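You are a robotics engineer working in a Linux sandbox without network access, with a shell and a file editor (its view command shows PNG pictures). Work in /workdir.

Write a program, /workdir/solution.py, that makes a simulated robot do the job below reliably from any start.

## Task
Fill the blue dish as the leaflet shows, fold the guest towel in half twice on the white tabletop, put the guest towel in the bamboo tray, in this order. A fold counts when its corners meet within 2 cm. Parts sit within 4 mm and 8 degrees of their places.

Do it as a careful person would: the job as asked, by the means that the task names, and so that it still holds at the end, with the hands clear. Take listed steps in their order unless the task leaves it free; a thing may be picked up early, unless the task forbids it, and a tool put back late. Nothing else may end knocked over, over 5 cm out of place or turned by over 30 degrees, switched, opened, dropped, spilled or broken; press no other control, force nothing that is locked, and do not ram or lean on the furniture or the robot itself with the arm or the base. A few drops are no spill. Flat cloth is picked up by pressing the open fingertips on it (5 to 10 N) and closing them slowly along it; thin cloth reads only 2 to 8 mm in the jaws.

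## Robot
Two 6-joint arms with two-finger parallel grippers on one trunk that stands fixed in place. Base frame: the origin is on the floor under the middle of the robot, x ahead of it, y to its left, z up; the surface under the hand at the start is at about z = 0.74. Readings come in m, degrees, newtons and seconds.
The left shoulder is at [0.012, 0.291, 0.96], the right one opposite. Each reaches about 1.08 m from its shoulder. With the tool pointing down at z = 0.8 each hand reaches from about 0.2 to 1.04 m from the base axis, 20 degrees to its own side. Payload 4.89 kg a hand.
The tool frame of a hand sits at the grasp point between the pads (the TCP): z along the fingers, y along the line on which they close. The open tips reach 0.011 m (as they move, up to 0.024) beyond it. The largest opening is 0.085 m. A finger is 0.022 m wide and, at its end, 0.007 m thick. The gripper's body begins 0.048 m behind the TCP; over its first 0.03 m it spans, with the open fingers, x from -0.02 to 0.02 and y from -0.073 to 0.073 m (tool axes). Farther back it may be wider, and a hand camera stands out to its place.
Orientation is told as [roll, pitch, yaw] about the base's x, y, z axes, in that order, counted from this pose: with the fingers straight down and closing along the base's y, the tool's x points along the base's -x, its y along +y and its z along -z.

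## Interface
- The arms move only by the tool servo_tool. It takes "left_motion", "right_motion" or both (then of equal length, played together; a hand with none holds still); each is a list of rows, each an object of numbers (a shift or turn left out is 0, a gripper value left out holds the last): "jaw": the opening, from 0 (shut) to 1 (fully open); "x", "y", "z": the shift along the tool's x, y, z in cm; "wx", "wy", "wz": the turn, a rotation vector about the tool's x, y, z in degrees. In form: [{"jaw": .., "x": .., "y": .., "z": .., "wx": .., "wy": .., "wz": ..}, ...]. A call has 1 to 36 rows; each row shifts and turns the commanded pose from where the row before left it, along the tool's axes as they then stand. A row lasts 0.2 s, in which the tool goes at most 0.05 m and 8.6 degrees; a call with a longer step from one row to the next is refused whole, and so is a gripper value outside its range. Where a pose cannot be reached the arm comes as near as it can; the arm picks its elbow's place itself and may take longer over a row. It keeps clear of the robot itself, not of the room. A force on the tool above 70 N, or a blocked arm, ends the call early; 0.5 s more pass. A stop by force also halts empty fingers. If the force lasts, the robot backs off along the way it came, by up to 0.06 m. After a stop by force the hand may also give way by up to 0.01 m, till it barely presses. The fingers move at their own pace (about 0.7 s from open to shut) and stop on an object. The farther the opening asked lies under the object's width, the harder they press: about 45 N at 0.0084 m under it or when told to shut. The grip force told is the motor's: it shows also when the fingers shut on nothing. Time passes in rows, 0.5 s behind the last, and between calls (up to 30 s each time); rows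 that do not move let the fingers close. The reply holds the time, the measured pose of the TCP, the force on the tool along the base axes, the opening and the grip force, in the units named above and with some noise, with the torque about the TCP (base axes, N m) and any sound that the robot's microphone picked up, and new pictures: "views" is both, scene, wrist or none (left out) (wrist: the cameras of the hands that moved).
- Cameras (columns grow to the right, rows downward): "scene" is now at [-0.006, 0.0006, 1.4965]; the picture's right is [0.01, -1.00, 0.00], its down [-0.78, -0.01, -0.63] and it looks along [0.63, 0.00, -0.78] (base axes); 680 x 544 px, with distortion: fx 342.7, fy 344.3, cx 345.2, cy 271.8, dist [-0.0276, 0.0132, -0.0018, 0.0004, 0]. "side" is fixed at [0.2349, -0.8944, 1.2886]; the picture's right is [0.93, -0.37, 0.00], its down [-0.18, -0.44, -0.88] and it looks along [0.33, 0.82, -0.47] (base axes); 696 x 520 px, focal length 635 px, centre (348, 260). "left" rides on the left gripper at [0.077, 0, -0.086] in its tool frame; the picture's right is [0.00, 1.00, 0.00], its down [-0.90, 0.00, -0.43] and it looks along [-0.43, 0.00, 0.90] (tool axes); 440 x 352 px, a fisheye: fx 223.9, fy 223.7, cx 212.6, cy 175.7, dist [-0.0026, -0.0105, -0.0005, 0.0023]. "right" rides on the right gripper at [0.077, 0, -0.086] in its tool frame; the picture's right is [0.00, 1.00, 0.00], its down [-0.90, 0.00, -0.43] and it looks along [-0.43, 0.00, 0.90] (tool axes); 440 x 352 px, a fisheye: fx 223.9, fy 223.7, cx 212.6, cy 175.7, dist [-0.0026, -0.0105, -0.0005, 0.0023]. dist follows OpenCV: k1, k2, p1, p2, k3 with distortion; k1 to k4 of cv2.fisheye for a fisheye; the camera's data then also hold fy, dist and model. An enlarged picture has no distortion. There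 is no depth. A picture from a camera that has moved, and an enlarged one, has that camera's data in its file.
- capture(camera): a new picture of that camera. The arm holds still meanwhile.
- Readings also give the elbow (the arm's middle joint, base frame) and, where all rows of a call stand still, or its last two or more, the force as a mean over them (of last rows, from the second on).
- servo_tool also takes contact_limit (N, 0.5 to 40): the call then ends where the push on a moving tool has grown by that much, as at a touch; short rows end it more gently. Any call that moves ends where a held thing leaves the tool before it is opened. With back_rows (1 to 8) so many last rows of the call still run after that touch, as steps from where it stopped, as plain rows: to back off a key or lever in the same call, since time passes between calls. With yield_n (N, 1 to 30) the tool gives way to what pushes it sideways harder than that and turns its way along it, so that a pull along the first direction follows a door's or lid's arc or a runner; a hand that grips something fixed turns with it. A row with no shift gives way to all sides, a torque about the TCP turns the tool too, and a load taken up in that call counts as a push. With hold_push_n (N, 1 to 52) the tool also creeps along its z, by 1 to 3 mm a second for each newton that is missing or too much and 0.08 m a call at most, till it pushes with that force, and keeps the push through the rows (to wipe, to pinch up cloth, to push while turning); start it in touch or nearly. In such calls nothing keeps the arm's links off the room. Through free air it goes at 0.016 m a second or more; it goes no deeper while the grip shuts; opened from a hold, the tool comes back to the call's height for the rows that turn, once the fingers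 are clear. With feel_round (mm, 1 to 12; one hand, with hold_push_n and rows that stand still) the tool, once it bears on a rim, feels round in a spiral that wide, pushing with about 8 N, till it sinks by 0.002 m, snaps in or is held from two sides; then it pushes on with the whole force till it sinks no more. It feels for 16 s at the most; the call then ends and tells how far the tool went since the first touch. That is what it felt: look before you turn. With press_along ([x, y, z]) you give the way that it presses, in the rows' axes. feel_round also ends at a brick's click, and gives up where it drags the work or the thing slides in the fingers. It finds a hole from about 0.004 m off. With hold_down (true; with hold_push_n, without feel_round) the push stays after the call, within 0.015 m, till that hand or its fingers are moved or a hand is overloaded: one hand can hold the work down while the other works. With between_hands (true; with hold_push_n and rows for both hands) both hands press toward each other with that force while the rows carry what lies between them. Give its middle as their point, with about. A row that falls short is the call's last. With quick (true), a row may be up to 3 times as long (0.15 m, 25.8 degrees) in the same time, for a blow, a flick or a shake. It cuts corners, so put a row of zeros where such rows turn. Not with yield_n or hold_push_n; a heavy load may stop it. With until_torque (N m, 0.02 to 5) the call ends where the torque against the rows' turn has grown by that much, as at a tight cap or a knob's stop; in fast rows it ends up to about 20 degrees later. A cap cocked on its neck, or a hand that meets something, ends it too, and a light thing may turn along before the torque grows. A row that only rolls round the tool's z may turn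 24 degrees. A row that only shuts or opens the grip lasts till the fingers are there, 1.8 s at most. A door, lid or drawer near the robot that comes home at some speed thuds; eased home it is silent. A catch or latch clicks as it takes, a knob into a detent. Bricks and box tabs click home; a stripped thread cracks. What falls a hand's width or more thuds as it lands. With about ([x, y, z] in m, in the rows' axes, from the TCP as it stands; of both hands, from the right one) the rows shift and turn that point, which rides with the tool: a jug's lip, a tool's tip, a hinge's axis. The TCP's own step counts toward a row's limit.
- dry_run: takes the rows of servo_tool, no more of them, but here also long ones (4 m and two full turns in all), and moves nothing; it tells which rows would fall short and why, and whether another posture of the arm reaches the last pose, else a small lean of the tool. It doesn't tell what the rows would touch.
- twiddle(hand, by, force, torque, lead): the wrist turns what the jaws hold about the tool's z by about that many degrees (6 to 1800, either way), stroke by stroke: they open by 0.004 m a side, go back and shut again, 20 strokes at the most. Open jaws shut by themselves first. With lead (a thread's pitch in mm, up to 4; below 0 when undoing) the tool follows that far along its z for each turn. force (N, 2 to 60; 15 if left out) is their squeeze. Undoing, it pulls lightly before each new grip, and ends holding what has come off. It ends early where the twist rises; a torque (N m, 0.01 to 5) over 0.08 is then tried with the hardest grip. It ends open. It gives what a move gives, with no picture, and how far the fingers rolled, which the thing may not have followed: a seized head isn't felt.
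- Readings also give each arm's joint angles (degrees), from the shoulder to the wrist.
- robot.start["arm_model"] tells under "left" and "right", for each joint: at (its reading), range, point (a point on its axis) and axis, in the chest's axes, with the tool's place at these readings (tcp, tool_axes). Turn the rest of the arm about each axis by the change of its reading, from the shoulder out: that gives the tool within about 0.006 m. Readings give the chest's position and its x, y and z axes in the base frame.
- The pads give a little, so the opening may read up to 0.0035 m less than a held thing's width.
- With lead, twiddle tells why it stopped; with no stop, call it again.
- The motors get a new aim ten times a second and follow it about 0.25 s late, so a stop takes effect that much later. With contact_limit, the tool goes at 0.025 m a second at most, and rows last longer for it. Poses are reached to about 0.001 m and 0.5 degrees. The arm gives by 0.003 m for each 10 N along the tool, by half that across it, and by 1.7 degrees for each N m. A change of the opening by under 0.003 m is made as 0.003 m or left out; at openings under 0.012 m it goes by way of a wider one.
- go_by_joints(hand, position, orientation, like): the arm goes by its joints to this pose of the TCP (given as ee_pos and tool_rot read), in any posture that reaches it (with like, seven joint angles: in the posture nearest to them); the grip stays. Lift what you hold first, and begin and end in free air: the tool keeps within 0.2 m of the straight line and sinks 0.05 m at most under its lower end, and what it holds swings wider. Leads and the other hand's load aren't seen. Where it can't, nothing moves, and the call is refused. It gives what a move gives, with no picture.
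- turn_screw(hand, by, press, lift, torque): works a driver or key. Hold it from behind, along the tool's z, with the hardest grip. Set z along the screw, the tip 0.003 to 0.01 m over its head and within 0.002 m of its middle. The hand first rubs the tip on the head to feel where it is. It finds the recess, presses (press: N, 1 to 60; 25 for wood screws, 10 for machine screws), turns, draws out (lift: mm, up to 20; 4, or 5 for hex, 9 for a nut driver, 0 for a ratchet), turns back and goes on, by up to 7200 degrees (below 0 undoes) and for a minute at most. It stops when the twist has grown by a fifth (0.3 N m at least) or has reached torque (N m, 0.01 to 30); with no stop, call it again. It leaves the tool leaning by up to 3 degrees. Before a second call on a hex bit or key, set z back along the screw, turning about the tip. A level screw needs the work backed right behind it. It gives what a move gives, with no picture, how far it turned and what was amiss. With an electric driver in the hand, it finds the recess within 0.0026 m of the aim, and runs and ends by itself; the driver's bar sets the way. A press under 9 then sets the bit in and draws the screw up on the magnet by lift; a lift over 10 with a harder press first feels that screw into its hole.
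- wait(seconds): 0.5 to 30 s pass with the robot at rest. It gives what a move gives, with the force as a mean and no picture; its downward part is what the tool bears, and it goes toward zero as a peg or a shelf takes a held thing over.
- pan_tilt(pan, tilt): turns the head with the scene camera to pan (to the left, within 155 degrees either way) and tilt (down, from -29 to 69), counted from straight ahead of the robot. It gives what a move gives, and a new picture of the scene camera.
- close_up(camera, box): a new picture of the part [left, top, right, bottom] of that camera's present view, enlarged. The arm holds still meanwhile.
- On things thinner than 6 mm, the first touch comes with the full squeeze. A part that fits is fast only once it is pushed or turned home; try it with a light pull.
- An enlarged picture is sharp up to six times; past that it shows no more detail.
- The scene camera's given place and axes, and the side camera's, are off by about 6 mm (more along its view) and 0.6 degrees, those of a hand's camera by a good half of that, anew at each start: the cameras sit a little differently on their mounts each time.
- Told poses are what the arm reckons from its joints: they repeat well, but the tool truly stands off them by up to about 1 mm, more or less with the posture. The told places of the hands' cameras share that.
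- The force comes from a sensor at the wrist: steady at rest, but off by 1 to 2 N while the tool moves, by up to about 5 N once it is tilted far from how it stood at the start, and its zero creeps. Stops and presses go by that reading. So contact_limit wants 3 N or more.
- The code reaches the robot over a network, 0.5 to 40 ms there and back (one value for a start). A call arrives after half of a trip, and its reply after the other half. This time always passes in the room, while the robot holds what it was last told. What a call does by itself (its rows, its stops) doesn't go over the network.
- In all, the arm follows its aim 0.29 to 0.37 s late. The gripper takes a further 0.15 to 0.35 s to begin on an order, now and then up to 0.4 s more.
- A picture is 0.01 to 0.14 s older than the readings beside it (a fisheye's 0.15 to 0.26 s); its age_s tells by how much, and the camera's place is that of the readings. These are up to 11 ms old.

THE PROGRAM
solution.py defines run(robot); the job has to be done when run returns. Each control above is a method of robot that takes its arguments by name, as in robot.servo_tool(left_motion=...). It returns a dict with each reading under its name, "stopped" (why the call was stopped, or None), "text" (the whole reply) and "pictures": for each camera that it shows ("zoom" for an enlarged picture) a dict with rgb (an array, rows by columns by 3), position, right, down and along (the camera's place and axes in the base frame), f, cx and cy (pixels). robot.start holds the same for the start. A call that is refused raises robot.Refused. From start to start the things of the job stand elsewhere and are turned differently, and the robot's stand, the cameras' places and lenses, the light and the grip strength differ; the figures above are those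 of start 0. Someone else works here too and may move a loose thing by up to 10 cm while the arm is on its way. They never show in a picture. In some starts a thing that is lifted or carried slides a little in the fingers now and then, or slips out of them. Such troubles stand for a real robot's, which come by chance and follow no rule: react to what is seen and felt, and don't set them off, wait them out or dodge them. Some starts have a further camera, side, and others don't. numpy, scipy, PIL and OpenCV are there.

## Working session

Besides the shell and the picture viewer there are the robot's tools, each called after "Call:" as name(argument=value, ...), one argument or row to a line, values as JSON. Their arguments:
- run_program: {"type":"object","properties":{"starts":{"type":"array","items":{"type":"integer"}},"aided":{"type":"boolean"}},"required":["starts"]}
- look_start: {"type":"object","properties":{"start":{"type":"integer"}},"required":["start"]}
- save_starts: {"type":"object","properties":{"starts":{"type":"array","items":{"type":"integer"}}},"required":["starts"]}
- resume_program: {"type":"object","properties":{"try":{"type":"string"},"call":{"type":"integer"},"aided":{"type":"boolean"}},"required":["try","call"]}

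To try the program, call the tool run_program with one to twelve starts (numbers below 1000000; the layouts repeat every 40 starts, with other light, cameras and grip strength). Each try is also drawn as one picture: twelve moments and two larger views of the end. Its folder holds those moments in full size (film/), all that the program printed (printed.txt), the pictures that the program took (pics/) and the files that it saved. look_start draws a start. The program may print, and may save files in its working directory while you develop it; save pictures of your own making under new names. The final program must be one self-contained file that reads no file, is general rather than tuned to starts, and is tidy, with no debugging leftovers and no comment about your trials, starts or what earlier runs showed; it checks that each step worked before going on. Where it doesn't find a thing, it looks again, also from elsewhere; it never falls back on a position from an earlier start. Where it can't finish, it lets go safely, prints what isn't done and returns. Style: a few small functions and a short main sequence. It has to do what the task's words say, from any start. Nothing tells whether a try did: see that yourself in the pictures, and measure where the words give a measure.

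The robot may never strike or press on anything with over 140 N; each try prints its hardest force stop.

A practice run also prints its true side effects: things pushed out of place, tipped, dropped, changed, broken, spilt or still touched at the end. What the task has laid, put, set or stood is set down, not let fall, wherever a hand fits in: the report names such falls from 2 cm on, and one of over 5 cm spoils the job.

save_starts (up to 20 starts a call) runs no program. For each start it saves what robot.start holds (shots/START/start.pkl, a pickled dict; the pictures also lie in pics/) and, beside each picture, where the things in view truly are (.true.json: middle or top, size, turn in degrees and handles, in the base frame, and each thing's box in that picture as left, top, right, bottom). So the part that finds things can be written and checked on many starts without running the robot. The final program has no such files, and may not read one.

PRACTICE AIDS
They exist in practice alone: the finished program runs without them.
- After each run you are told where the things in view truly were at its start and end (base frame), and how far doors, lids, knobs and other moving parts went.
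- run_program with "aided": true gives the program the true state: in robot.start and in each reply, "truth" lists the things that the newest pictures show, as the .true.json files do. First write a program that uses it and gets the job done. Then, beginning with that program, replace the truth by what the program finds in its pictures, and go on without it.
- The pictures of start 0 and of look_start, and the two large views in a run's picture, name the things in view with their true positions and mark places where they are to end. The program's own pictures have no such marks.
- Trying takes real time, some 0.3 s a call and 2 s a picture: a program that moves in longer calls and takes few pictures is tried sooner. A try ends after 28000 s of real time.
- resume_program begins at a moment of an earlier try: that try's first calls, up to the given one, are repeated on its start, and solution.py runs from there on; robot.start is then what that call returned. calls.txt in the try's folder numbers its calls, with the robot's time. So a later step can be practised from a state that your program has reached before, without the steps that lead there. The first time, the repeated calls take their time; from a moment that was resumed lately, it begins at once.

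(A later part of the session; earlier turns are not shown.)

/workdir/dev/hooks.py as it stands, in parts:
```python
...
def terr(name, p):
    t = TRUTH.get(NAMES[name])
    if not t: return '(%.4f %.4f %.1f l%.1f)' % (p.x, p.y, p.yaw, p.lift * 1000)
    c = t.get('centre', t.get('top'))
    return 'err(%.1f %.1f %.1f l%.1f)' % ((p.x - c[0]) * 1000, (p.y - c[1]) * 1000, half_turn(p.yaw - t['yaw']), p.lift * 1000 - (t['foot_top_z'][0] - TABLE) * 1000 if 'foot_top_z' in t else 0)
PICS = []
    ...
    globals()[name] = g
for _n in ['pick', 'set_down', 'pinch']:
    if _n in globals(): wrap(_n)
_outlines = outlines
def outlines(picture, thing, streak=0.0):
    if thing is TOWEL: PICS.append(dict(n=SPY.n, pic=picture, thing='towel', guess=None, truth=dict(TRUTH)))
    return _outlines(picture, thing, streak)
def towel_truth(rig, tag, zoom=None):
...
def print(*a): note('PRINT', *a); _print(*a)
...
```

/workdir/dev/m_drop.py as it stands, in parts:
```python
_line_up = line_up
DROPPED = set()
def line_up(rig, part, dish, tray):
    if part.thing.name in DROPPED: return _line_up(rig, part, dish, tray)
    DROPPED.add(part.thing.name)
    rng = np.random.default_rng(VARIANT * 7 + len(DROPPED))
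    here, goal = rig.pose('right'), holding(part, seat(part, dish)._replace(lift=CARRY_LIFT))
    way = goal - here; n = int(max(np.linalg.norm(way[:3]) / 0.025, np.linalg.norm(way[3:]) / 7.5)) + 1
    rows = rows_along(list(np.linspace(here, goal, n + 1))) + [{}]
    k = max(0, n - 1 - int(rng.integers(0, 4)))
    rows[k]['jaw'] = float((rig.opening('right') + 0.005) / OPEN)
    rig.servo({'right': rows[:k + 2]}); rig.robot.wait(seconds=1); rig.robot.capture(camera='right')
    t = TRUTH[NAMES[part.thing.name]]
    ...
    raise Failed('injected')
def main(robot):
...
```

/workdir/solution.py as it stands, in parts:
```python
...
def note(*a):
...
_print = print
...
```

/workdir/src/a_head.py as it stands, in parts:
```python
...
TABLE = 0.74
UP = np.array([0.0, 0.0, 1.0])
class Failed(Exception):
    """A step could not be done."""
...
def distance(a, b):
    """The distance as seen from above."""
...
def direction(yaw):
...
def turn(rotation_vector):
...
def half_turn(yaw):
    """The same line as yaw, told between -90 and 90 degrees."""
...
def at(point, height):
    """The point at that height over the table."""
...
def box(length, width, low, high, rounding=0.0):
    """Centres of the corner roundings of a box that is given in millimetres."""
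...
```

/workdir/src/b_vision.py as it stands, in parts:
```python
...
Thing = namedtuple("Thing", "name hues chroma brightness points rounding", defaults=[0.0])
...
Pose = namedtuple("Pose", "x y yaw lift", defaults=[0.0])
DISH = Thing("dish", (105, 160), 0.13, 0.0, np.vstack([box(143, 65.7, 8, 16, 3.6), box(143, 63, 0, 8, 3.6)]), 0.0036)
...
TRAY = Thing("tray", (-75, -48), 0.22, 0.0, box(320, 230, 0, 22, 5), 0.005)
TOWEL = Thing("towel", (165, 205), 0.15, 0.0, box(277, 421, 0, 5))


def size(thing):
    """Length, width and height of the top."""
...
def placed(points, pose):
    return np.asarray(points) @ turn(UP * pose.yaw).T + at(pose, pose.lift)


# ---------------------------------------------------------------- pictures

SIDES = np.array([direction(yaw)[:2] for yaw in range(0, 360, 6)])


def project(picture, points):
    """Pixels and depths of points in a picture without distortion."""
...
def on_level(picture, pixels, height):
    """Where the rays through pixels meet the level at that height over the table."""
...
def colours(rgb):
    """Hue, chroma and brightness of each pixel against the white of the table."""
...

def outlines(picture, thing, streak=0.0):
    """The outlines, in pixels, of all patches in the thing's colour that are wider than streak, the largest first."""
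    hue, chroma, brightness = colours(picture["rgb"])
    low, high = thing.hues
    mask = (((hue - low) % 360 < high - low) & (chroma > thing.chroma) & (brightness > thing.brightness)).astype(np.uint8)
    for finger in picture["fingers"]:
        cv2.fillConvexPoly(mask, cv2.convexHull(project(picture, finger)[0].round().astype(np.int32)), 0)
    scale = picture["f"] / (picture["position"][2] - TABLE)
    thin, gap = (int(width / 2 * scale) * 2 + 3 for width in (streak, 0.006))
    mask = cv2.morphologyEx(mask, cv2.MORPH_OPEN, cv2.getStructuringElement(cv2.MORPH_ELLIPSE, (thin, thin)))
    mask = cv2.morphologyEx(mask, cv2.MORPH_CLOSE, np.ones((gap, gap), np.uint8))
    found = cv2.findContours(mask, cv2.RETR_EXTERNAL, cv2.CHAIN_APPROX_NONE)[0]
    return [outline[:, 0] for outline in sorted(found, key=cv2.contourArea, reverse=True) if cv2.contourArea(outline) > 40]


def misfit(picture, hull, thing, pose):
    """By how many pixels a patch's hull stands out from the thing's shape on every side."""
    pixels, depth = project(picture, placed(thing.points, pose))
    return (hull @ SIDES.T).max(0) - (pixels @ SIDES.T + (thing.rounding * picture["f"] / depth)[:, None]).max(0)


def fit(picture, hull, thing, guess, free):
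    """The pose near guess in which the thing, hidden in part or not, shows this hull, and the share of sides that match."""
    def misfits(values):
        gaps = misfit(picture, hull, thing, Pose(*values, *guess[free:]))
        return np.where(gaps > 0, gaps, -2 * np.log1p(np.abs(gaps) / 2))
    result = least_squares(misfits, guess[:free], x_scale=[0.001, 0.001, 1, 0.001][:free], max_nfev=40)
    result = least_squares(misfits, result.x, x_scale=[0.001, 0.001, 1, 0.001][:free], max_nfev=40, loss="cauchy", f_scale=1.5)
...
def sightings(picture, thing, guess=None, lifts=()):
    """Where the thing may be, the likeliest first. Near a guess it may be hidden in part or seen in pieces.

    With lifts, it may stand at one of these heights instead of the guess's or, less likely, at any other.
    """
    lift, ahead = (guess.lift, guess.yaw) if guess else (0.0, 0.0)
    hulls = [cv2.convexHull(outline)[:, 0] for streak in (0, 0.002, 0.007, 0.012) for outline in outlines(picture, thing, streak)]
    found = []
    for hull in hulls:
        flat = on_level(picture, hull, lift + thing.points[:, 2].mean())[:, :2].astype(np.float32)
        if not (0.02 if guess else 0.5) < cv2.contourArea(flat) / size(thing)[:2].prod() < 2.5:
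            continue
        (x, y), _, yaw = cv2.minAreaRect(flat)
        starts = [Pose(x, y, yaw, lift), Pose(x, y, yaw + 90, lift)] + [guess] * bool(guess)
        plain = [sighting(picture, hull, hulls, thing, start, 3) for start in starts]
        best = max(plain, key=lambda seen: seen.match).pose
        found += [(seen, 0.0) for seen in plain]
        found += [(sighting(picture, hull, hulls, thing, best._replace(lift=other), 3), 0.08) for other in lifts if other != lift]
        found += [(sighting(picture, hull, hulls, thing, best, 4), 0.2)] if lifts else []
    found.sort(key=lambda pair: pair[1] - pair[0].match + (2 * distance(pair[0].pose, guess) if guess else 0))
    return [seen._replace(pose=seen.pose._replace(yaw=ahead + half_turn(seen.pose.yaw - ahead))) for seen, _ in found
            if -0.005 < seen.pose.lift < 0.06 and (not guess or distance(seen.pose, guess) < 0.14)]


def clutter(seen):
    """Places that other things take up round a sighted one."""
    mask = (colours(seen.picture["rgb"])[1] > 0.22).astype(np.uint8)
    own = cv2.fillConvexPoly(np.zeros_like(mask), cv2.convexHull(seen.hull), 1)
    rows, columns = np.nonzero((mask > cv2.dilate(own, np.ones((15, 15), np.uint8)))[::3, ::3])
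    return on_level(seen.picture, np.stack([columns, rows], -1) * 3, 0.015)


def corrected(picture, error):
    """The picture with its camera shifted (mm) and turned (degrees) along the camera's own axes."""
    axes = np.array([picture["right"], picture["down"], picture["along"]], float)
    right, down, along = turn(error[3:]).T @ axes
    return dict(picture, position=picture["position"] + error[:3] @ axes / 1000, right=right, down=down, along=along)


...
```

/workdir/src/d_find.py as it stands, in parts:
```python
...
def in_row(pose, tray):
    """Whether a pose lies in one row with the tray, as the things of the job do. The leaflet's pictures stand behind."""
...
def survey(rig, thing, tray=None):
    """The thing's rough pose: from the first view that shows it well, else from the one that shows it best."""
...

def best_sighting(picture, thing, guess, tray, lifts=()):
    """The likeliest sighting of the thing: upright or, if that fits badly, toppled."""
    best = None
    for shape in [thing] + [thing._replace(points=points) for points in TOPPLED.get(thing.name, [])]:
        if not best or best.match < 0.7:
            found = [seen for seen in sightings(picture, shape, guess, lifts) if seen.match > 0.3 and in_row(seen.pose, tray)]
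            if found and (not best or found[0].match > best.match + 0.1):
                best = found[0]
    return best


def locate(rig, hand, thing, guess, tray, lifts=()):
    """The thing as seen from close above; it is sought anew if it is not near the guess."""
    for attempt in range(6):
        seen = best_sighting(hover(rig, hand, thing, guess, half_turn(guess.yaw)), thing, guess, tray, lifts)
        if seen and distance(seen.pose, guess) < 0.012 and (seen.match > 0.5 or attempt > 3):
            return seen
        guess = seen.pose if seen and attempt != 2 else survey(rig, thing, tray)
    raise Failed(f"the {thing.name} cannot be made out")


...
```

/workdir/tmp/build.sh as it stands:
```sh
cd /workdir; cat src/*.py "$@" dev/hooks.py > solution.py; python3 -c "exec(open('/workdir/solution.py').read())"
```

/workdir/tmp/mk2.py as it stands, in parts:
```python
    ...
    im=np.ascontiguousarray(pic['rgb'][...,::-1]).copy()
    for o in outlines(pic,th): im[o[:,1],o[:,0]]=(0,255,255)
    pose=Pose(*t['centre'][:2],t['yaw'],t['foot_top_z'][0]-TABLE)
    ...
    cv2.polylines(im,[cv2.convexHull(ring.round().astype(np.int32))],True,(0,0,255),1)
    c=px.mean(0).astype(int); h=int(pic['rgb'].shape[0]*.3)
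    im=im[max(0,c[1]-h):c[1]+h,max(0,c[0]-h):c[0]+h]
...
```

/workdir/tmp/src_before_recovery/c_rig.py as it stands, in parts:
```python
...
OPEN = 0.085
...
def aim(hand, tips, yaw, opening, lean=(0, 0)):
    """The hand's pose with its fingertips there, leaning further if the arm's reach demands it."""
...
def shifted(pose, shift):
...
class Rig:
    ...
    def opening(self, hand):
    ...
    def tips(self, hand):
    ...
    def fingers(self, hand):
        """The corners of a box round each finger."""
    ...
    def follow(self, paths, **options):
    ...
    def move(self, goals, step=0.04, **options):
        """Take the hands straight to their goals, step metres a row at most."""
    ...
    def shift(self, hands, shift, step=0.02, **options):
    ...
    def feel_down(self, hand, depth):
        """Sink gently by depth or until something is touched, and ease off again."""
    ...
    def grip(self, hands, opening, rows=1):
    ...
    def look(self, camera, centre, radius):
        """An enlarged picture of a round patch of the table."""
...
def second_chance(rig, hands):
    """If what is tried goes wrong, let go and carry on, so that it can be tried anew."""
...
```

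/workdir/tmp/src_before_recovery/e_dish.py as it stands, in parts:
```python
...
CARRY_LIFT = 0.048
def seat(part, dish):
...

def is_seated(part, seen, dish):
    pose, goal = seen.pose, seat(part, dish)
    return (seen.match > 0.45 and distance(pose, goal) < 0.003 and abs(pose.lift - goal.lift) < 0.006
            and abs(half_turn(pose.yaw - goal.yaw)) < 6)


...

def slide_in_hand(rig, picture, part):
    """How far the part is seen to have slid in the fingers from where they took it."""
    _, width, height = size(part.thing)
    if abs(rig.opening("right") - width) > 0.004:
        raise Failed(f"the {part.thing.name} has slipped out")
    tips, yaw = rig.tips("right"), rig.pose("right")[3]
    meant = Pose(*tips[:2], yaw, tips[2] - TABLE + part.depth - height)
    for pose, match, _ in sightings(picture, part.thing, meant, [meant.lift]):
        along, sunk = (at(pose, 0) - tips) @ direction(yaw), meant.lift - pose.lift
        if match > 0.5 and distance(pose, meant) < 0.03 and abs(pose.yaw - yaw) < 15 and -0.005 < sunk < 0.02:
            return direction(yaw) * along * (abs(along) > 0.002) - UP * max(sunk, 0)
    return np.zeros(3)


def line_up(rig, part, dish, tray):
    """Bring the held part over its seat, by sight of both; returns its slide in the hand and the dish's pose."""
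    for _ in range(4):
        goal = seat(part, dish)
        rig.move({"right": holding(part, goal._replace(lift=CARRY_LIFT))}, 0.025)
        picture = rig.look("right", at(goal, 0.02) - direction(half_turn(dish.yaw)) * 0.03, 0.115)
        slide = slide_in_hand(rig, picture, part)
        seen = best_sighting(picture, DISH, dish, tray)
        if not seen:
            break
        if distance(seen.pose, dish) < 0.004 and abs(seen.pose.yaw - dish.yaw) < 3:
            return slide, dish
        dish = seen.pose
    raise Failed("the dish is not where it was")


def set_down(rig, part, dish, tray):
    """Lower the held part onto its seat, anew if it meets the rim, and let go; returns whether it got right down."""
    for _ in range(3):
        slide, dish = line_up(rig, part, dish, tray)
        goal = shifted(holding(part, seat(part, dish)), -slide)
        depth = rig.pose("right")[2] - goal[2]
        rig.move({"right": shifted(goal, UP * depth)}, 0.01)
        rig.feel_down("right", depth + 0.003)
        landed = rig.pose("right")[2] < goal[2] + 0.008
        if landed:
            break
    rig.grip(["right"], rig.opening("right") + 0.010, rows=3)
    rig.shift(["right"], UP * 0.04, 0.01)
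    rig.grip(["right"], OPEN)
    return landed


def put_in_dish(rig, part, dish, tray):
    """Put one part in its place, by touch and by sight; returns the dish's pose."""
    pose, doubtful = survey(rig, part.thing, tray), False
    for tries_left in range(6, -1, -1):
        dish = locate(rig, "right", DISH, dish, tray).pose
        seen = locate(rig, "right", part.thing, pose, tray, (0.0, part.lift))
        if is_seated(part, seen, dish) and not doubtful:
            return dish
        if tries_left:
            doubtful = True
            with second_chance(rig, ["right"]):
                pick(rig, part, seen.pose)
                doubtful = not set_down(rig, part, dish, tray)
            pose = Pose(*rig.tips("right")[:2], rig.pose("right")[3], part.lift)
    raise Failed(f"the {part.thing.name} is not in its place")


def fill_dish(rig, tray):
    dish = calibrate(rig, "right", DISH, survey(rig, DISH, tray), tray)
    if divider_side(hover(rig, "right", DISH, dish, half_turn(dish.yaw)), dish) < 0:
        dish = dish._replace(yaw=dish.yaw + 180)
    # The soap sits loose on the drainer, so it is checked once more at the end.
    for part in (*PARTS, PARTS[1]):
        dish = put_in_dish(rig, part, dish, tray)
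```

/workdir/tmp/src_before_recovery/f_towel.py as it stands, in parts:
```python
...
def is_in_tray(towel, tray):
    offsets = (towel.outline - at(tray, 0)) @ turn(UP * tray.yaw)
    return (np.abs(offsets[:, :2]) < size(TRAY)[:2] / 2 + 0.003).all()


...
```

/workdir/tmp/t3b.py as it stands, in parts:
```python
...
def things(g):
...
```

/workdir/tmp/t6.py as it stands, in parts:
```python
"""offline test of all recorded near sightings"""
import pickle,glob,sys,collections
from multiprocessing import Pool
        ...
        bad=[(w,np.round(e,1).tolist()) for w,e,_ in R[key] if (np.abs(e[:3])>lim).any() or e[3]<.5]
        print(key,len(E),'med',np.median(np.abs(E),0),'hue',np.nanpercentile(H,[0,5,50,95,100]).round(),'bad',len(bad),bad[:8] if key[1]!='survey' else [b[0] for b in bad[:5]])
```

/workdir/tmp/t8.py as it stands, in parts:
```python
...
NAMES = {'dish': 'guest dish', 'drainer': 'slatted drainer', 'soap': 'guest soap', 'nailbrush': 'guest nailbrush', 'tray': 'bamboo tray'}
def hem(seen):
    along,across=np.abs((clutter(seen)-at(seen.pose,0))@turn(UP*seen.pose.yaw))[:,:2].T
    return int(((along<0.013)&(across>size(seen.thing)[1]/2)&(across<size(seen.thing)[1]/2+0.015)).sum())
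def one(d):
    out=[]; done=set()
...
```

```bash
cd /workdir; grep -n "^TOWEL\|^DISH\|^SOAP" src/*.py | cut -c1-60; python3 - <<'EOF'
p='src/b_vision.py'; s=open(p).read()
s=s.replace('''TOWEL = Thing("towel", (165, 205), 0.15, 0.0, box(277, 421, 0, 5))
''','''TOWEL = Thing("towel", (165, 205), 0.15, 0.0, box(277, 421, 0, 5))
# The points of things that lie on their side or on their back.
TOPPLED = {"soap": [box(22, 67.6, 0, 43.4, 5)], "nailbrush": [box(16, 53.5, 0, 31.5, 4.2), box(31.5, 53.5, 0, 16, 4.2)]}
''')
open(p,'w').write(s)
EOF
time OMP_NUM_THREADS=1 python3 tmp/t8.py 016 017 018 020 2>&1 | tail -20
```

```text
src/b_vision.py:10:DISH = Thing("dish", (105, 160), 0.13, 0.
src/b_vision.py:12:SOAP = Thing("soap", (-15, 40), 0.14, 0.2
src/b_vision.py:15:TOWEL = Thing("towel", (165, 205), 0.15, 
('drainer', 'dish', 'flat') 52 
('drainer', 'dish', 'tilted') 9 016/10:50=U0.67,l5,d2,y0,h0 020/84:38=U0.56,l5,d2,y0,h59 020/90:38=U0.65,l5,d1,y0,h37 020/89:36=U0.60,l5,d3,y0,h12 020/83:50=U0.58,l5,d2,y0,h66 020/82:54=U0.62,l5,d2,y1,h3
('drainer', 'table', 'flat') 84 020/81:49=U0.89,l0,d1,y0,h46
('drainer', 'table', 'tilted') 13 020/88:38=U0.66,l0,d2,y1,h103 020/94:38=U0.80,l0,d1,y0,h21 020/95:38=U0.60,l31,d5,y-3,h0 020/95:49=U0.66,l26,d3,y2,h36 020/81:38=U0.51,l5,d1,y-1,h18 020/82:38=U0.53,l5,d1,y2,h131
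('nailbrush', 'dish', 'flat') 60 017/13:121=T0.86,l21,d1,y0,h90 020/86:134=U0.56,l5,d0,y0,h122 020/88:157=U0.56,l46,d1,y-1,h237
('nailbrush', 'dish', 'tilted') 26 016/8:105=U0.88,l5,d1,y0,h107 016/8:107=U0.49,l0,d3,y-3,h68 016/10:116=U0.89,l13,d5,y0,h111 016/10:118=U0.55,l0,d3,y-1,h80 016/13:107=U0.91,l14,d4,y0,h105 016/13:112=U0.63,l23,d8,y2,h149 016/17:101=U0.89,l13,d5,y1,h97 016/17:110=U0.66,l5,d2,y0,h140 020/84:153=U0.92,l11,d4,y-1,h138
('nailbrush', 'dish', 'toppled') 29 016/15:116=T0.74,l5,d6,y-1,h215 020/87:153=U0.48,l5,d5,y74,h253 020/87:191=T0.69,l5,d5,y1,h124 020/87:193=T0.83,l5,d5,y0,h134 020/90:118=U0.48,l5,d5,y-40,h210 020/90:127=T0.64,l25,d11,y-49,h166 020/90:145=T0.80,l5,d5,y0,h165 020/82:202=U0.79,l5,d1,y0,h118
('nailbrush', 'table', 'flat') 63 
('nailbrush', 'table', 'toppled') 6 020/87:128=T0.95,l0,d5,y-5,h99 020/82:172=T0.66,l0,d6,y1,h0 020/82:174=T0.87,l0,d5,y0,h0
('soap', 'dish', 'flat') 98 018/7:112=U0.52,l0,d16,y2,h86
('soap', 'dish', 'tilted') 2 020/82:123=U0.64,l22,d2,y2,h141
('soap', 'table', 'flat') 80 020/95:166=U0.94,l0,d1,y0,h148 020/82:99=U0.85,l0,d1,y1,h33
('soap', 'table', 'tilted') 12 020/84:80=U0.48,l22,d2,y-7,h43 020/84:82=U0.48,l22,d1,y-1,h4 020/95:127=U0.50,l22,d2,y3,h168 020/82:78=U0.53,l0,d1,y-5,h153
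('soap', 'table', 'toppled') 52 020/89:80=T0.94,l0,d2,y-90,h0 020/83:94=T0.94,l0,d1,y-90,h0
real	2m20.120s
user	4m23.331s
sys	0m12.046s
```

```bash
cd /workdir; sed -i 's/^    for o in outlines(pic,th): im\[o\[:,1\],o\[:,0\]\]=(0,255,255)/    for st,col in ((0,(0,255,255)),(0.012,(0,255,0))):\n        for o in outlines(pic,th,st): im[o[:,1],o[:,0]]=col/; s/shape\[0\]\*\.3)/shape[0]*.42)/' tmp/mk2.py; python3 tmp/mk2.py 017_start13:121 020_start86:134 018_start7:112 020_start82:202 020_start87:153 016_start8:105; grep -A3 "^#11[0-4] " runs/018_start7/log.txt | cut -c1-80 | head -5; python3 - <<'EOF'
import pickle
for f in ['a_head','b_vision']: exec(open(f'/workdir/src/{f}.py').read())
for run,n in (('017_start13',121),('020_start86',134),('018_start7',112)):
    x=[x for x in pickle.load(open(f'/workdir/runs/{run}/pics.pkl','rb')) if x['n']==n][0]
    h,c,b=colours(x['pic']['rgb']); H,W=h.shape
    print(run,H,W,[(int(h[v,W//2]),round(float(c[v,W//2]),2),round(float(b[v,W//2]),2)) for v in range(H//4,H*7//8,H//20)])
EOF
```

```text
#110 t186   see dish err(1.3 0.3 -0.6 l0.0) m0.78 l0.0
#112 t187   see soap err(9.1 12.9 2.1 l-22.0) m0.52 l0.0
#114 t189   see soap err(1.7 0.7 0.5 l-0.0) m0.63 l22.0
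#116 t190   see soap err(3.3 4.0 0.3 l-0.0) m0.59 l22.0
#121 t197   see tray err(-4.2 -5.9 89.5 l0.0) m0.86 l0.0
017_start13 440 440 [(96, 0.0, 0.94), (81, 0.02, 0.84), (130, 0.26, 0.65), (-79, 0.05, 0.32), (-60, 0.23, 0.28), (-30, 0.27, 0.88), (-41, 0.43, 0.54), (-42, 0.4, 0.52), (-41, 0.4, 0.46), (-39, 0.38, 0.46), (-34, 0.39, 0.42), (-45, 0.5, 0.14), (-46, 0.57, 0.54)]
020_start86 440 440 [(56, 0.01, 0.94), (102, 0.02, 0.9), (110, 0.03, 0.79), (126, 0.22, 0.93), (-143, 0.06, 0.18), (-38, 0.37, 0.6), (-36, 0.36, 0.56), (-41, 0.37, 0.46), (-39, 0.39, 0.45), (-42, 0.41, 0.49), (-41, 0.44, 0.52), (-24, 0.27, 0.26), (-37, 0.48, 0.51)]
018_start7 440 440 [(-8, 0.01, 0.92), (-54, 0.83, 0.23), (-48, 0.54, 0.91), (104, 0.06, 1.04), (13, 0.21, 1.03), (13, 0.21, 1.03), (13, 0.21, 1.03), (12, 0.21, 1.03), (12, 0.22, 1.03), (12, 0.22, 1.03), (10, 0.23, 1.03), (10, 0.23, 1.02), (105, 0.29, 0.19)]
```

View /workdir/tmp/m0.png

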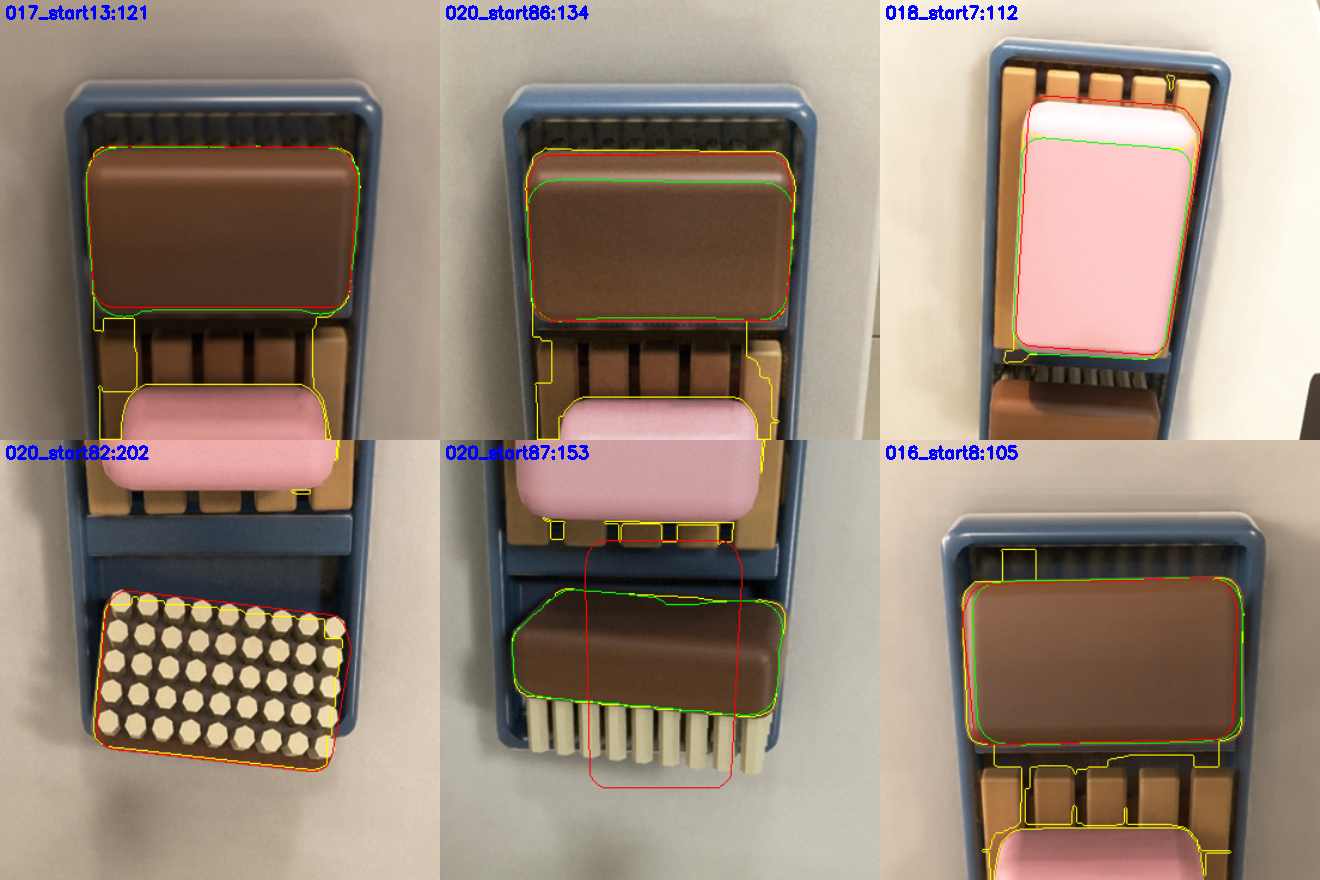

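```bash
cd /workdir; grep "see soap\|see drainer\|pick end\|set_down end" runs/018_start7/log.txt | cut -c1-80; python3 - <<'EOF'
import re,glob
for f in sorted(glob.glob('/workdir/runs/01[678]_start*/log.txt')):
    L=[l for l in open(f) if 'see soap' in l and 'none' not in l]
    B=[l.split('soap ')[1].strip() for l in L if float(re.search(r' m([\d.]+)',l)[1])<.8]
    if B: print(f[14:-8],len(L),B)
EOF
```

```text
#21 t30   see drainer err(0.7 1.0 -0.5 l0.0) m0.95 l0.0
#26 t45 pick end R [ 0.709 -0.414  0.816] w 85.1 54.8
#28 t50   see drainer err(1.3 -0.2 0.4 l0.2) m0.94 l47.2
#33 t63 set_down end R [ 0.453 -0.491  0.818] w 85.1 85.1
#37 t65   see drainer err(0.7 0.1 -0.7 l-0.0) m0.78 l5.0
#44 t74   see soap err(1.4 0.1 0.5 l0.0) m0.76 l0.0
#49 t88 pick end R [ 0.61  -0.321  0.815] w 85.1 44.0
#51 t91   see soap err(0.6 -1.4 -1.2 l3.3) m0.81 l47.3
#53 t92   see soap err(1.4 0.9 0.3 l2.8) m0.64 l47.8
#55 t94   see soap err(0.2 -1.4 0.0 l3.8) m0.66 l48.8
#60 t106 set_down end R [ 0.456 -0.488  0.834] w 85.1 84.7
#64 t108   see soap err(1.2 0.8 -0.0 l-0.0) m0.73 l22.0
#69 t121 pick end R [ 0.457 -0.489  0.815] w 85.1 44.0
#71 t122   see soap err(2.4 2.9 -0.2 l-0.5) m0.76 l48.5
#76 t134 set_down end R [ 0.452 -0.491  0.829] w 85.1 84.7
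#80 t137   see soap err(1.6 0.6 0.4 l-0.0) m0.70 l22.0
#94 t161 pick end R [ 0.588 -0.438  0.822] w 85.1 53.9
#101 t177 set_down end R [ 0.49  -0.428  0.819] w 85.1 85.1
#112 t187   see soap err(9.1 12.9 2.1 l-22.0) m0.52 l0.0
#114 t189   see soap err(1.7 0.7 0.5 l-0.0) m0.63 l22.0
#116 t190   see soap err(3.3 4.0 0.3 l-0.0) m0.59 l22.0
016_start12 5 ['err(-1.3 -0.1 -0.7 l0.0) m0.75 l0.0']
016_start15 7 ['err(18.7 14.7 -7.7 l9.3) m0.43 l9.3']
017_start10 8 ['err(0.4 0.7 -0.6 l-0.0) m0.74 l22.0']
017_start13 4 ['err(0.5 -0.3 0.1 l-0.6) m0.76 l48.4']
018_start13 6 ['err(0.2 -1.1 -1.0 l-0.1) m0.76 l46.9', 'err(0.6 -0.4 -0.9 l-0.0) m0.79 l22.0']
018_start7 10 ['err(1.4 0.1 0.5 l0.0) m0.76 l0.0', 'err(1.4 0.9 0.3 l2.8) m0.64 l47.8', 'err(0.2 -1.4 0.0 l3.8) m0.66 l48.8', 'err(1.2 0.8 -0.0 l-0.0) m0.73 l22.0', 'err(2.4 2.9 -0.2 l-0.5) m0.76 l48.5', 'err(1.6 0.6 0.4 l-0.0) m0.70 l22.0', 'err(9.1 12.9 2.1 l-22.0) m0.52 l0.0', 'err(1.7 0.7 0.5 l-0.0) m0.63 l22.0', 'err(3.3 4.0 0.3 l-0.0) m0.59 l22.0']
```

```bash
cd /workdir; python3 - <<'EOF'
p='src/b_vision.py'; s=open(p).read()
old=s[s.index('def outlines'):s.index('def misfit')]
new='''def outlines(picture, thing, streak=0.0, gap=0.006):
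    """The outlines, in pixels, of the patches in the thing's colour, largest first. Streaks are cut off and gaps bridged."""
    hue, chroma, brightness = colours(picture["rgb"])
    low, high = thing.hues
    mask = (((hue - low) % 360 < high - low) & (chroma > thing.chroma) & (brightness > thing.brightness)).astype(np.uint8)
    for finger in picture["fingers"]:
        cv2.fillConvexPoly(mask, cv2.convexHull(project(picture, finger)[0].round().astype(np.int32)), 0)
    scale = picture["f"] / (picture["position"][2] - TABLE)
    streak, gap = (int(width / 2 * scale) * 2 + 3 for width in (streak, gap))
    mask = cv2.morphologyEx(mask, cv2.MORPH_OPEN, cv2.getStructuringElement(cv2.MORPH_ELLIPSE, (streak, streak)))
    mask = cv2.morphologyEx(mask, cv2.MORPH_CLOSE, np.ones((gap, gap), np.uint8))
    found = cv2.findContours(mask, cv2.RETR_EXTERNAL, cv2.CHAIN_APPROX_NONE)[0]
    return [outline[:, 0] for outline in sorted(found, key=cv2.contourArea, reverse=True) if cv2.contourArea(outline) > 40]


'''
s=s.replace(old,new)
s=s.replace('''    hulls = [cv2.convexHull(outline)[:, 0] for streak in (0, 0.002, 0.007, 0.012) for outline in outlines(picture, thing, streak)]
''','''    cleanings = (0, 0.006), (0.002, 0), (0.007, 0.006), (0.012, 0)
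    hulls = [cv2.convexHull(outline)[:, 0] for cleaning in cleanings for outline in outlines(picture, thing, *cleaning)]
''')
s=s.replace('''    def misfits(values):
        gaps = misfit(picture, hull, thing, Pose(*values, *guess[free:]))
        return np.where(gaps > 0, gaps, -2 * np.log1p(np.abs(gaps) / 2))
''','''    top = thing._replace(points=thing.points[thing.points[:, 2] == thing.points[:, 2].max()])

    def misfits(values):
        # What is missing counts less than what stands out, and least on the flanks, which glare or shade may hide.
        gaps, top_gaps = (misfit(picture, hull, shape, Pose(*values, *guess[free:])) for shape in (thing, top))
        return np.where(gaps > 0, gaps, -2 * np.log1p(np.abs(np.minimum(0.3 * gaps, top_gaps)) / 2))
''')
open(p,'w').write(s)
p='dev/hooks.py'; s=open(p).read()
s=s.replace('def outlines(picture, thing, streak=0.0):','def outlines(picture, thing, *a):').replace('return _outlines(picture, thing, streak)','return _outlines(picture, thing, *a)')
open(p,'w').write(s)
EOF
sed -i "s#/workdir/src/{f}.py#{os.environ.get(\"SRC\",\"/workdir/src\")}/{f}.py#; s/^import pickle,glob,sys,collections/import pickle,glob,sys,collections,os/; s/'med',np.median(np.abs(E),0),'hue',np.nanpercentile(H,\[0,5,50,95,100\]).round()/'med',np.median(np.abs(E),0),'95%',np.percentile(E[:,0],95).round(1),np.percentile(E[:,3],5).round(2)/" tmp/t6.py; nproc; time (SRC=/workdir/tmp/src_before_recovery OMP_NUM_THREADS=1 python3 tmp/t6.py nailbrush,soap,drainer,dish 017 018 | cut -c1-330)
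```

```text
2
('dish', 'table') 257 med [1.09 0.21 0.   0.72] 95% 2.4 0.54 bad 8 [('017_start15:30', [3.0, 0.2, 0.0, 0.5]), ('017_start15:55', [3.4, 0.0, 0.0, 0.5]), ('017_start2:89', [21.7, 0.8, 0.0, 0.5]), ('017_start2:93', [3.0, 0.4, 0.0, 0.6]), ('017_start8:80', [3.4, 0.3, 0.0, 0.6]), ('017_start8:96', [3.1, 0.1, 0.0, 0.6]), ('018_start7:
('drainer', 'held') 25 med [0.94 0.42 0.28 0.93] 95% 1.8 0.85 bad 0 []
('drainer', 'seated') 24 med [1.02 0.23 0.   0.92] 95% 1.8 0.82 bad 0 []
('drainer', 'table') 38 med [0.71 0.26 0.   0.95] 95% 1.6 0.9 bad 0 []
('nailbrush', 'held') 39 med [1.07 0.59 0.58 0.88] 95% 2.0 0.74 bad 1 [('017_start13:128', [2.1, 1.4, 4.7, 0.7])]
('nailbrush', 'seated') 38 med [1.05 0.31 0.   0.92] 95% 1.9 0.51 bad 1 [('017_start13:169', [0.7, 0.1, -0.0, 0.5])]
('nailbrush', 'survey') 24 med [9.56 5.29 0.   0.88] 95% 19.7 0.64 bad 9 ['017_start10:83', '017_start4:79', '017_start13:67', '017_start8:67', '017_start3:63']
('nailbrush', 'table') 36 med [0.97 0.28 0.   0.94] 95% 1.8 0.81 bad 0 []
('soap', 'held') 26 med [1.01 0.3  0.46 0.89] 95% 2.3 0.68 bad 2 [('017_start10:55', [2.3, 0.3, 4.6, 0.8]), ('018_start7:71', [3.7, 0.2, -0.5, 0.8])]
('soap', 'held tilted') 2 med [1.46 0.38 2.59 0.93] 95% 1.9 0.92 bad 0 []
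('soap', 'seated') 65 med [0.74 0.26 0.   0.96] 95% 1.7 0.7 bad 2 [('018_start7:112', [15.8, 2.1, -22.0, 0.5]), ('018_start7:116', [5.2, 0.3, -0.0, 0.6])]
('soap', 'survey') 46 med [15.47  1.76  0.    0.94] 95% 33.9 0.59 bad 35 ['017_start10:42', '017_start10:124', '017_start0:42', '017_start0:123', '017_start15:42']
('soap', 'table') 38 med [0.93 0.28 0.   0.96] 95% 1.6 0.85 bad 0 []
real	1m28.469s
user	2m52.210s
sys	0m1.663s
```

```bash
cd /workdir; time (OMP_NUM_THREADS=1 python3 tmp/t6.py nailbrush,soap,drainer,dish 017 018 | cut -c1-330)
```

```text
('dish', 'table') 257 med [1.09 0.21 0.   0.72] 95% 2.4 0.54 bad 7 [('017_start15:30', [3.0, 0.2, 0.0, 0.5]), ('017_start15:55', [3.4, 0.0, 0.0, 0.5]), ('017_start2:89', [21.7, 0.8, 0.0, 0.5]), ('017_start2:93', [3.0, 0.4, 0.0, 0.6]), ('017_start8:80', [3.2, 0.3, 0.0, 0.6]), ('018_start7:51', [10.6, 9.0, 0.0, 0.6]), ('018_start5
('drainer', 'held') 25 med [0.99 0.43 0.28 0.94] 95% 1.9 0.86 bad 0 []
('drainer', 'seated') 24 med [1.09 0.23 0.   0.93] 95% 1.9 0.83 bad 0 []
('drainer', 'table') 38 med [0.7  0.28 0.   0.96] 95% 1.6 0.91 bad 0 []
('nailbrush', 'held') 39 med [1.31 0.87 0.58 0.9 ] 95% 2.6 0.77 bad 3 [('017_start0:111', [3.8, 3.7, 1.9, 0.7]), ('017_start13:112', [2.5, 3.2, 4.0, 0.8]), ('017_start13:128', [3.2, 1.5, 4.7, 0.8])]
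('nailbrush', 'seated') 38 med [1.09 0.47 0.   0.92] 95% 2.1 0.77 bad 1 [('017_start13:137', [1.9, 0.5, 4.7, 0.9])]
('nailbrush', 'survey') 24 med [8.36 4.51 0.   0.94] 95% 20.1 0.6 bad 12 ['017_start10:83', '017_start0:67', '017_start2:78', '017_start13:67', '017_start1:75']
('nailbrush', 'table') 36 med [0.97 0.31 0.   0.94] 95% 1.8 0.9 bad 0 []
('soap', 'held') 26 med [1.3  0.37 0.54 0.91] 95% 3.6 0.79 bad 3 [('017_start10:55', [4.2, 0.5, 4.6, 0.9]), ('018_start7:71', [3.6, 0.1, -0.5, 0.9]), ('018_start13:55', [3.5, 0.4, 2.7, 1.0])]
('soap', 'held tilted') 2 med [1.94 0.34 2.59 0.95] 95% 2.3 0.95 bad 0 []
('soap', 'seated') 65 med [0.76 0.25 0.   0.97] 95% 1.8 0.8 bad 2 [('018_start7:112', [7.2, 0.1, -7.4, 0.7]), ('018_start7:116', [4.3, 1.1, -0.0, 0.6])]
('soap', 'survey') 46 med [15.05  2.2   0.    0.92] 95% 33.5 0.63 bad 35 ['017_start10:42', '017_start10:124', '017_start0:42', '017_start0:123', '017_start15:92']
('soap', 'table') 38 med [0.97 0.28 0.   0.97] 95% 1.7 0.88 bad 0 []
real	2m33.073s
user	4m58.211s
sys	0m1.222s
```

```bash
cd /workdir; python3 - <<'EOF'
p='src/b_vision.py'; s=open(p).read()
s=s.replace('''    top = thing._replace(points=thing.points[thing.points[:, 2] == thing.points[:, 2].max()])

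    def misfits(values):
        # What is missing counts less than what stands out, and least on the flanks, which glare or shade may hide.
        gaps, top_gaps = (misfit(picture, hull, shape, Pose(*values, *guess[free:])) for shape in (thing, top))
        return np.where(gaps > 0, gaps, -2 * np.log1p(np.abs(np.minimum(0.3 * gaps, top_gaps)) / 2))
''','''    def misfits(values):
        gaps = misfit(picture, hull, thing, Pose(*values, *guess[free:]))
        return np.where(gaps > 0, gaps, -2 * np.log1p(np.abs(gaps) / 2))
''')
old=s[s.index('def clutter'):s.index('def corrected')]
new='''def clutter(picture, seen):
    """Places in a picture that are taken up by things other than the sighted one."""
    taken = colours(picture["rgb"])[1] > 0.22
    rows, columns = np.nonzero(taken[::3, ::3])
    places = on_level(picture, np.stack([columns, rows], -1) * 3, 0.015)
    own = cv2.convexHull(on_level(seen.picture, seen.hull, 0.015)[:, :2].astype(np.float32))
    return places[[cv2.pointPolygonTest(own, place[:2], True) < -0.003 for place in places]]


'''
s=s.replace(old,new)
open(p,'w').write(s)

p='src/d_find.py'; s=open(p).read()
old=s[s.index('def best_sighting'):s.index('def locate')]
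new='''def best_sighting(picture, thing, guess, tray, lifts=()):
    """The likeliest sighting of the thing: upright or, if that fits badly, toppled."""
    found = sightings(picture, thing, guess, lifts)[:1]
    if not found or found[0].match < 0.7:
        for points in TOPPLED.get(thing.name, []):
            found += sightings(picture, thing._replace(points=points), guess._replace(lift=0.0))[:1]
    found = [seen for seen in found if seen.match > 0.3 and in_row(seen.pose, tray)]
    return max(found, key=lambda seen: seen.match + 0.1 * (seen.thing is thing), default=None)


'''
s=s.replace(old,new)
s=s.rstrip('\n')+'''


def free_spot(rig, hand, seen, tray):
    """The nearest place round a sighted thing that has room for it and for the fingers."""
    centre = at(seen.pose, 0)
    rig.move({hand: aim(hand, centre + UP * 0.25, 0, OPEN)})
    taken = clutter(rig.look(hand, centre, 0.22), seen)
    for radius in np.arange(0, 0.16, 0.01):
        for spot in centre + SIDES[::3] @ np.eye(2, 3) * radius:
            if abs(spot[0] - tray.x) < 0.16 and (distance(taken.T, spot) < 0.062).sum() < 3:
                return spot
    raise Failed(f"there is no room round the {seen.thing.name}")

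'''
open(p,'w').write(s)

p='src/e_dish.py'; s=open(p).read()
old=s[s.index('def is_seated'):s.index('def slide_in_hand')]
new='''def is_seated(part, pose, dish):
    goal = seat(part, dish)
    return distance(pose, goal) < 0.003 and abs(pose.lift - goal.lift) < 0.006 and abs(half_turn(pose.yaw - goal.yaw)) < 6


def is_on_dish(pose, dish):
    return (offsets(at(pose, 0), dish) < [0.068, 0.025]).all()


def is_hemmed_in(seen):
    """Whether something is in the way where the fingers have to go down."""
    beside = offsets(clutter(seen.picture, seen), seen.pose) - [0, size(seen.thing)[1] / 2]
    return (beside < [0.013, 0.015]).all(1).sum() > 12


def holding(part, pose, lean=0):
    """The right hand's pose when it holds the part in that pose, the fingers leaning along it."""
    _, width, height = size(part.thing)
    yaw = half_turn(pose.yaw)
    return aim("right", at(pose, pose.lift + height - part.depth), yaw, width, direction(yaw) * lean)


def pick(rig, part, pose, lean=0):
    """Take the part across its width and lift it just clear of the other things."""
    _, width, height = size(part.thing)
    rig.grip(["right"], width + 0.012)
    rig.move({"right": shifted(holding(part, pose, lean), UP * 0.045)})
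    rig.feel_down("right", 0.046)
    if rig.tips("right")[2] > TABLE + pose.lift + height - 0.002:
        raise Failed(f"the fingers do not get down beside the {part.thing.name}")
    rig.grip(["right"], width - 0.010, rows=4)
    if abs(rig.opening("right") - width) > 0.004:
        raise Failed(f"the {part.thing.name} is not in the fingers")
    rig.shift(["right"], UP * (CARRY_LIFT - pose.lift), 0.012)


def leave(rig):
    rig.grip(["right"], rig.opening("right") + 0.010, rows=3)
    rig.shift(["right"], UP * 0.04, 0.01)
    rig.grip(["right"], OPEN)


def put_aside(rig, part, seen, tray, roll):
    """Put a part that lies badly on a free spot, where it settles; with roll, turn it over by a quarter on the way."""
    spot = free_spot(rig, "right", seen, tray)
    pick(rig, part._replace(thing=seen.thing), seen.pose, 25 * roll)
    yaw = -90 if roll else rig.pose("right")[3]
    rig.move({"right": aim("right", at(spot, rig.tips("right")[2] - TABLE), yaw, rig.opening("right"), (0, 55 * roll))}, 0.025)
    rig.feel_down("right", rig.tips("right")[2] - TABLE)
    leave(rig)


def draw_aside(rig, seen, tray):
    """Draw a part to a free spot with the shut fingertips on its top."""
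    way = free_spot(rig, "right", seen, tray) - at(seen.pose, 0)
    rig.grip(["right"], 0)
    rig.move({"right": aim("right", at(seen.pose, 0.07), half_turn(seen.pose.yaw), 0)})
    rig.feel_down("right", 0.06)
    rig.follow({"right": [shifted(rig.pose("right"), way * share) for share in np.linspace(-0.2, 1, 30).clip(0)]}, hold_push_n=5)
    leave(rig)


'''
s=s.replace(old,new)
s=s.replace('''    rig.grip(["right"], rig.opening("right") + 0.010, rows=3)
    rig.shift(["right"], UP * 0.04, 0.01)
    rig.grip(["right"], OPEN)
    return landed
''','''    leave(rig)
    return landed
''')
old=s[s.index('def line_up'):s.index('def set_down')]
new='''def line_up(rig, part, dish, tray):
    """Bring the held part over its seat, by sight of both; returns its slide in the hand and the dish's pose."""
    known = [dish]
    for _ in range(4):
        goal = seat(part, known[-1])
        rig.move({"right": holding(part, goal._replace(lift=CARRY_LIFT))}, 0.025)
        picture = rig.look("right", at(goal, 0.02) - direction(half_turn(goal.yaw)) * 0.03, 0.115)
        slide = slide_in_hand(rig, picture, part)
        seen = best_sighting(picture, DISH, known[-1], tray)
        if not seen:
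            break
        for dish in known:
            if distance(seen.pose, dish) < 0.004 and abs(seen.pose.yaw - dish.yaw) < 3:
                return slide, dish
        known.append(seen.pose)
    raise Failed("the dish is not where it was")


'''
s=s.replace(old,new)
old=s[s.index('def put_in_dish'):s.index('def fill_dish')]
new='''def put_in_dish(rig, part, dish, tray):
    """Put one part in its place, by touch and by sight; returns the dish's pose."""
    pose, landed = survey(rig, part.thing, tray), True
    for tries_left in range(12, -1, -1):
        dish = locate(rig, "right", DISH, dish, tray).pose
        seen = locate(rig, "right", part.thing, pose, tray, (0.0, part.lift))
        on_dish, upright = is_on_dish(seen.pose, dish), seen.thing is part.thing
        level, landed = landed and upright and seen.match > 0.5, False
        if level and is_seated(part, seen.pose, dish):
            return dish
        if tries_left:
            with second_chance(rig, ["right"]):
                if not on_dish and is_hemmed_in(seen):
                    draw_aside(rig, seen, tray)
                elif not upright or (on_dish and not level):
                    put_aside(rig, part, seen, tray, roll=not on_dish)
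                else:
                    pick(rig, part, seen.pose)
                    landed = set_down(rig, part, dish, tray)
            pose = Pose(*rig.tips("right")[:2], rig.pose("right")[3], part.lift * landed)
    raise Failed(f"the {part.thing.name} is not in its place")


'''
s=s.replace(old,new)
open(p,'w').write(s)

p='src/b_vision.py'; s=open(p).read()
s=s.replace('''    return np.asarray(points) @ turn(UP * pose.yaw).T + at(pose, pose.lift)
''','''    return np.asarray(points) @ turn(UP * pose.yaw).T + at(pose, pose.lift)


def offsets(points, pose):
    """How far points lie from a pose's middle, along and across it."""
    return np.abs((points - at(pose, 0)) @ turn(UP * pose.yaw))[..., :2]
''')
open(p,'w').write(s)
p='src/f_towel.py'; s=open(p).read()
s=s.replace('''    offsets = (towel.outline - at(tray, 0)) @ turn(UP * tray.yaw)
    return (np.abs(offsets[:, :2]) < size(TRAY)[:2] / 2 + 0.003).all()
''','''    return (offsets(towel.outline, tray) < size(TRAY)[:2] / 2 + 0.003).all()
''')
open(p,'w').write(s)
p='dev/hooks.py'; s=open(p).read()
s=s.replace("for _n in ['pick', 'set_down', 'pinch']:","for _n in ['pick', 'set_down', 'pinch', 'put_aside', 'draw_aside']:")
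s=s.replace("    return 'err(%.1f %.1f %.1f l%.1f)'","    return 'tilt%d ' % t.get('tilt', 0) + 'err(%.1f %.1f %.1f l%.1f)'")
open(p,'w').write(s)
s=open('tmp/t8.py').read()
old=s[s.index('def hem'):s.index('def one')]
s=s.replace(old,'''def hem(seen):
    beside = offsets(clutter(seen.picture, seen), seen.pose) - [0, size(seen.thing)[1] / 2]
    return (beside < [0.013, 0.015]).all(1).sum()
''')
open('tmp/t8.py','w').write(s)
EOF
time OMP_NUM_THREADS=1 python3 tmp/t8.py 016 017 018 020 2>&1 | tail -20
```

```text
('drainer', 'dish', 'flat') 52 
('drainer', 'dish', 'tilted') 9 016/10:50=U0.67,l5,d2,y0,h0 020/84:38=U0.56,l5,d2,y0,h62 020/90:38=U0.65,l5,d1,y0,h41 020/89:36=U0.60,l5,d3,y0,h12 020/83:50=U0.58,l5,d2,y0,h67 020/82:54=U0.62,l5,d2,y1,h10
('drainer', 'table', 'flat') 84 020/81:49=U0.89,l0,d1,y0,h49
('drainer', 'table', 'tilted') 13 020/88:38=U0.66,l0,d2,y1,h106 020/94:38=U0.80,l0,d1,y0,h21 020/95:38=U0.60,l31,d5,y-3,h0 020/95:49=U0.66,l26,d3,y2,h36 020/81:38=U0.51,l5,d1,y-1,h21 020/82:38=U0.53,l5,d1,y2,h137
('nailbrush', 'dish', 'flat') 60 017/13:121=U0.67,l5,d0,y1,h39 020/88:157=U0.56,l46,d1,y-1,h1305
('nailbrush', 'dish', 'tilted') 26 016/8:105=U0.88,l5,d1,y0,h92 016/8:107=U0.49,l0,d3,y-3,h70 016/10:116=U0.89,l13,d5,y0,h85 016/10:118=U0.55,l0,d3,y-1,h81 016/13:107=U0.91,l14,d4,y0,h42 016/13:123=U0.52,l0,d2,y-5,h83 016/17:101=U0.86,l14,d5,y1,h51 016/17:110=U0.66,l5,d2,y0,h128 020/84:153=U0.92,l11,d4,y-1,h117
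('nailbrush', 'dish', 'toppled') 29 016/15:116=T0.58,l0,d4,y1,h258 016/15:118=T0.89,l0,d8,y0,h123 016/15:149=U0.45,l-5,d4,y12,h221 020/87:153=U0.48,l5,d5,y74,h405 020/87:191=T0.62,l0,d3,y-1,h80 020/90:118=U0.48,l5,d5,y-40,h250 020/90:161=T0.70,l0,d3,y3,h110 020/82:202=U0.79,l5,d1,y0,h84
('nailbrush', 'table', 'flat') 63 
('nailbrush', 'table', 'toppled') 6 020/87:128=T0.95,l0,d5,y-5,h99 020/82:172=T0.66,l0,d6,y1,h163 020/82:174=T0.87,l0,d5,y0,h0
('soap', 'dish', 'flat') 98 018/7:112=U0.52,l0,d16,y2,h84
('soap', 'dish', 'tilted') 2 020/82:123=U0.64,l22,d2,y2,h141
('soap', 'table', 'flat') 80 020/95:166=U0.95,l0,d0,y0,h151 020/82:99=U0.85,l0,d1,y1,h33
('soap', 'table', 'tilted') 12 020/84:80=U0.48,l22,d2,y-7,h43 020/84:82=U0.48,l22,d1,y-1,h4 020/95:127=U0.49,l22,d2,y2,h228 020/82:78=U0.53,l0,d1,y-5,h152
('soap', 'table', 'toppled') 52 020/89:80=T0.94,l0,d2,y-90,h0 020/83:94=T0.94,l0,d1,y-90,h0
real	2m12.211s
user	4m9.455s
sys	0m12.206s
```

```bash
cd /workdir; python3 - <<'EOF'
p='src/e_dish.py'; s=open(p).read()
s=s.replace('''    beside = offsets(clutter(seen.picture, seen), seen.pose) - [0, size(seen.thing)[1] / 2]
    return (beside < [0.013, 0.015]).all(1).sum() > 12
''','''    along, across = offsets(clutter(seen.picture, seen), seen.pose).T
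    return ((along < 0.013) & (np.abs(across - size(seen.thing)[1] / 2 - 0.008) < 0.007)).sum() > 12
''')
s=s.replace('UP * (CARRY_LIFT - pose.lift), 0.012)','UP * max(CARRY_LIFT - pose.lift, 0.012), 0.012)')
open(p,'w').write(s)
EOF
cat > tmp/bdrop.sh <<'EOF'
cd /workdir; sh tmp/build.sh ${1:-dev/m_drop.py}; sed -i 's/^def print(\*a): note(.PRINT., \*a); _print(\*a)/def print(*a): note("PRINT", *a)/' solution.py
EOF
cat > tmp/dr.sh <<'EOF'
cd /workdir; for d in runs/$1_start*; do echo "== ${d#runs/$1_}: $(grep -h 'DROP\|PRINT\|aside begin' $d/log.txt | grep -v injected | cut -d' ' -f1,3- | sed 's/PRINT Trying again://; s/DROP//; s/_aside begin//; s/ k [0-9]* [0-9]*//; s/the fingers do not get down beside the/notdown/; s/is not in the fingers/notin/; s/stopped in row.*left the.*/SLIP/; s/stopped in row.*limit at/FORCE/' | cut -c1-60 | tr '\n' ';')"; done; python3 tmp/pe.py $1
EOF
sh tmp/bdrop.sh
```

```text
(no output)
```

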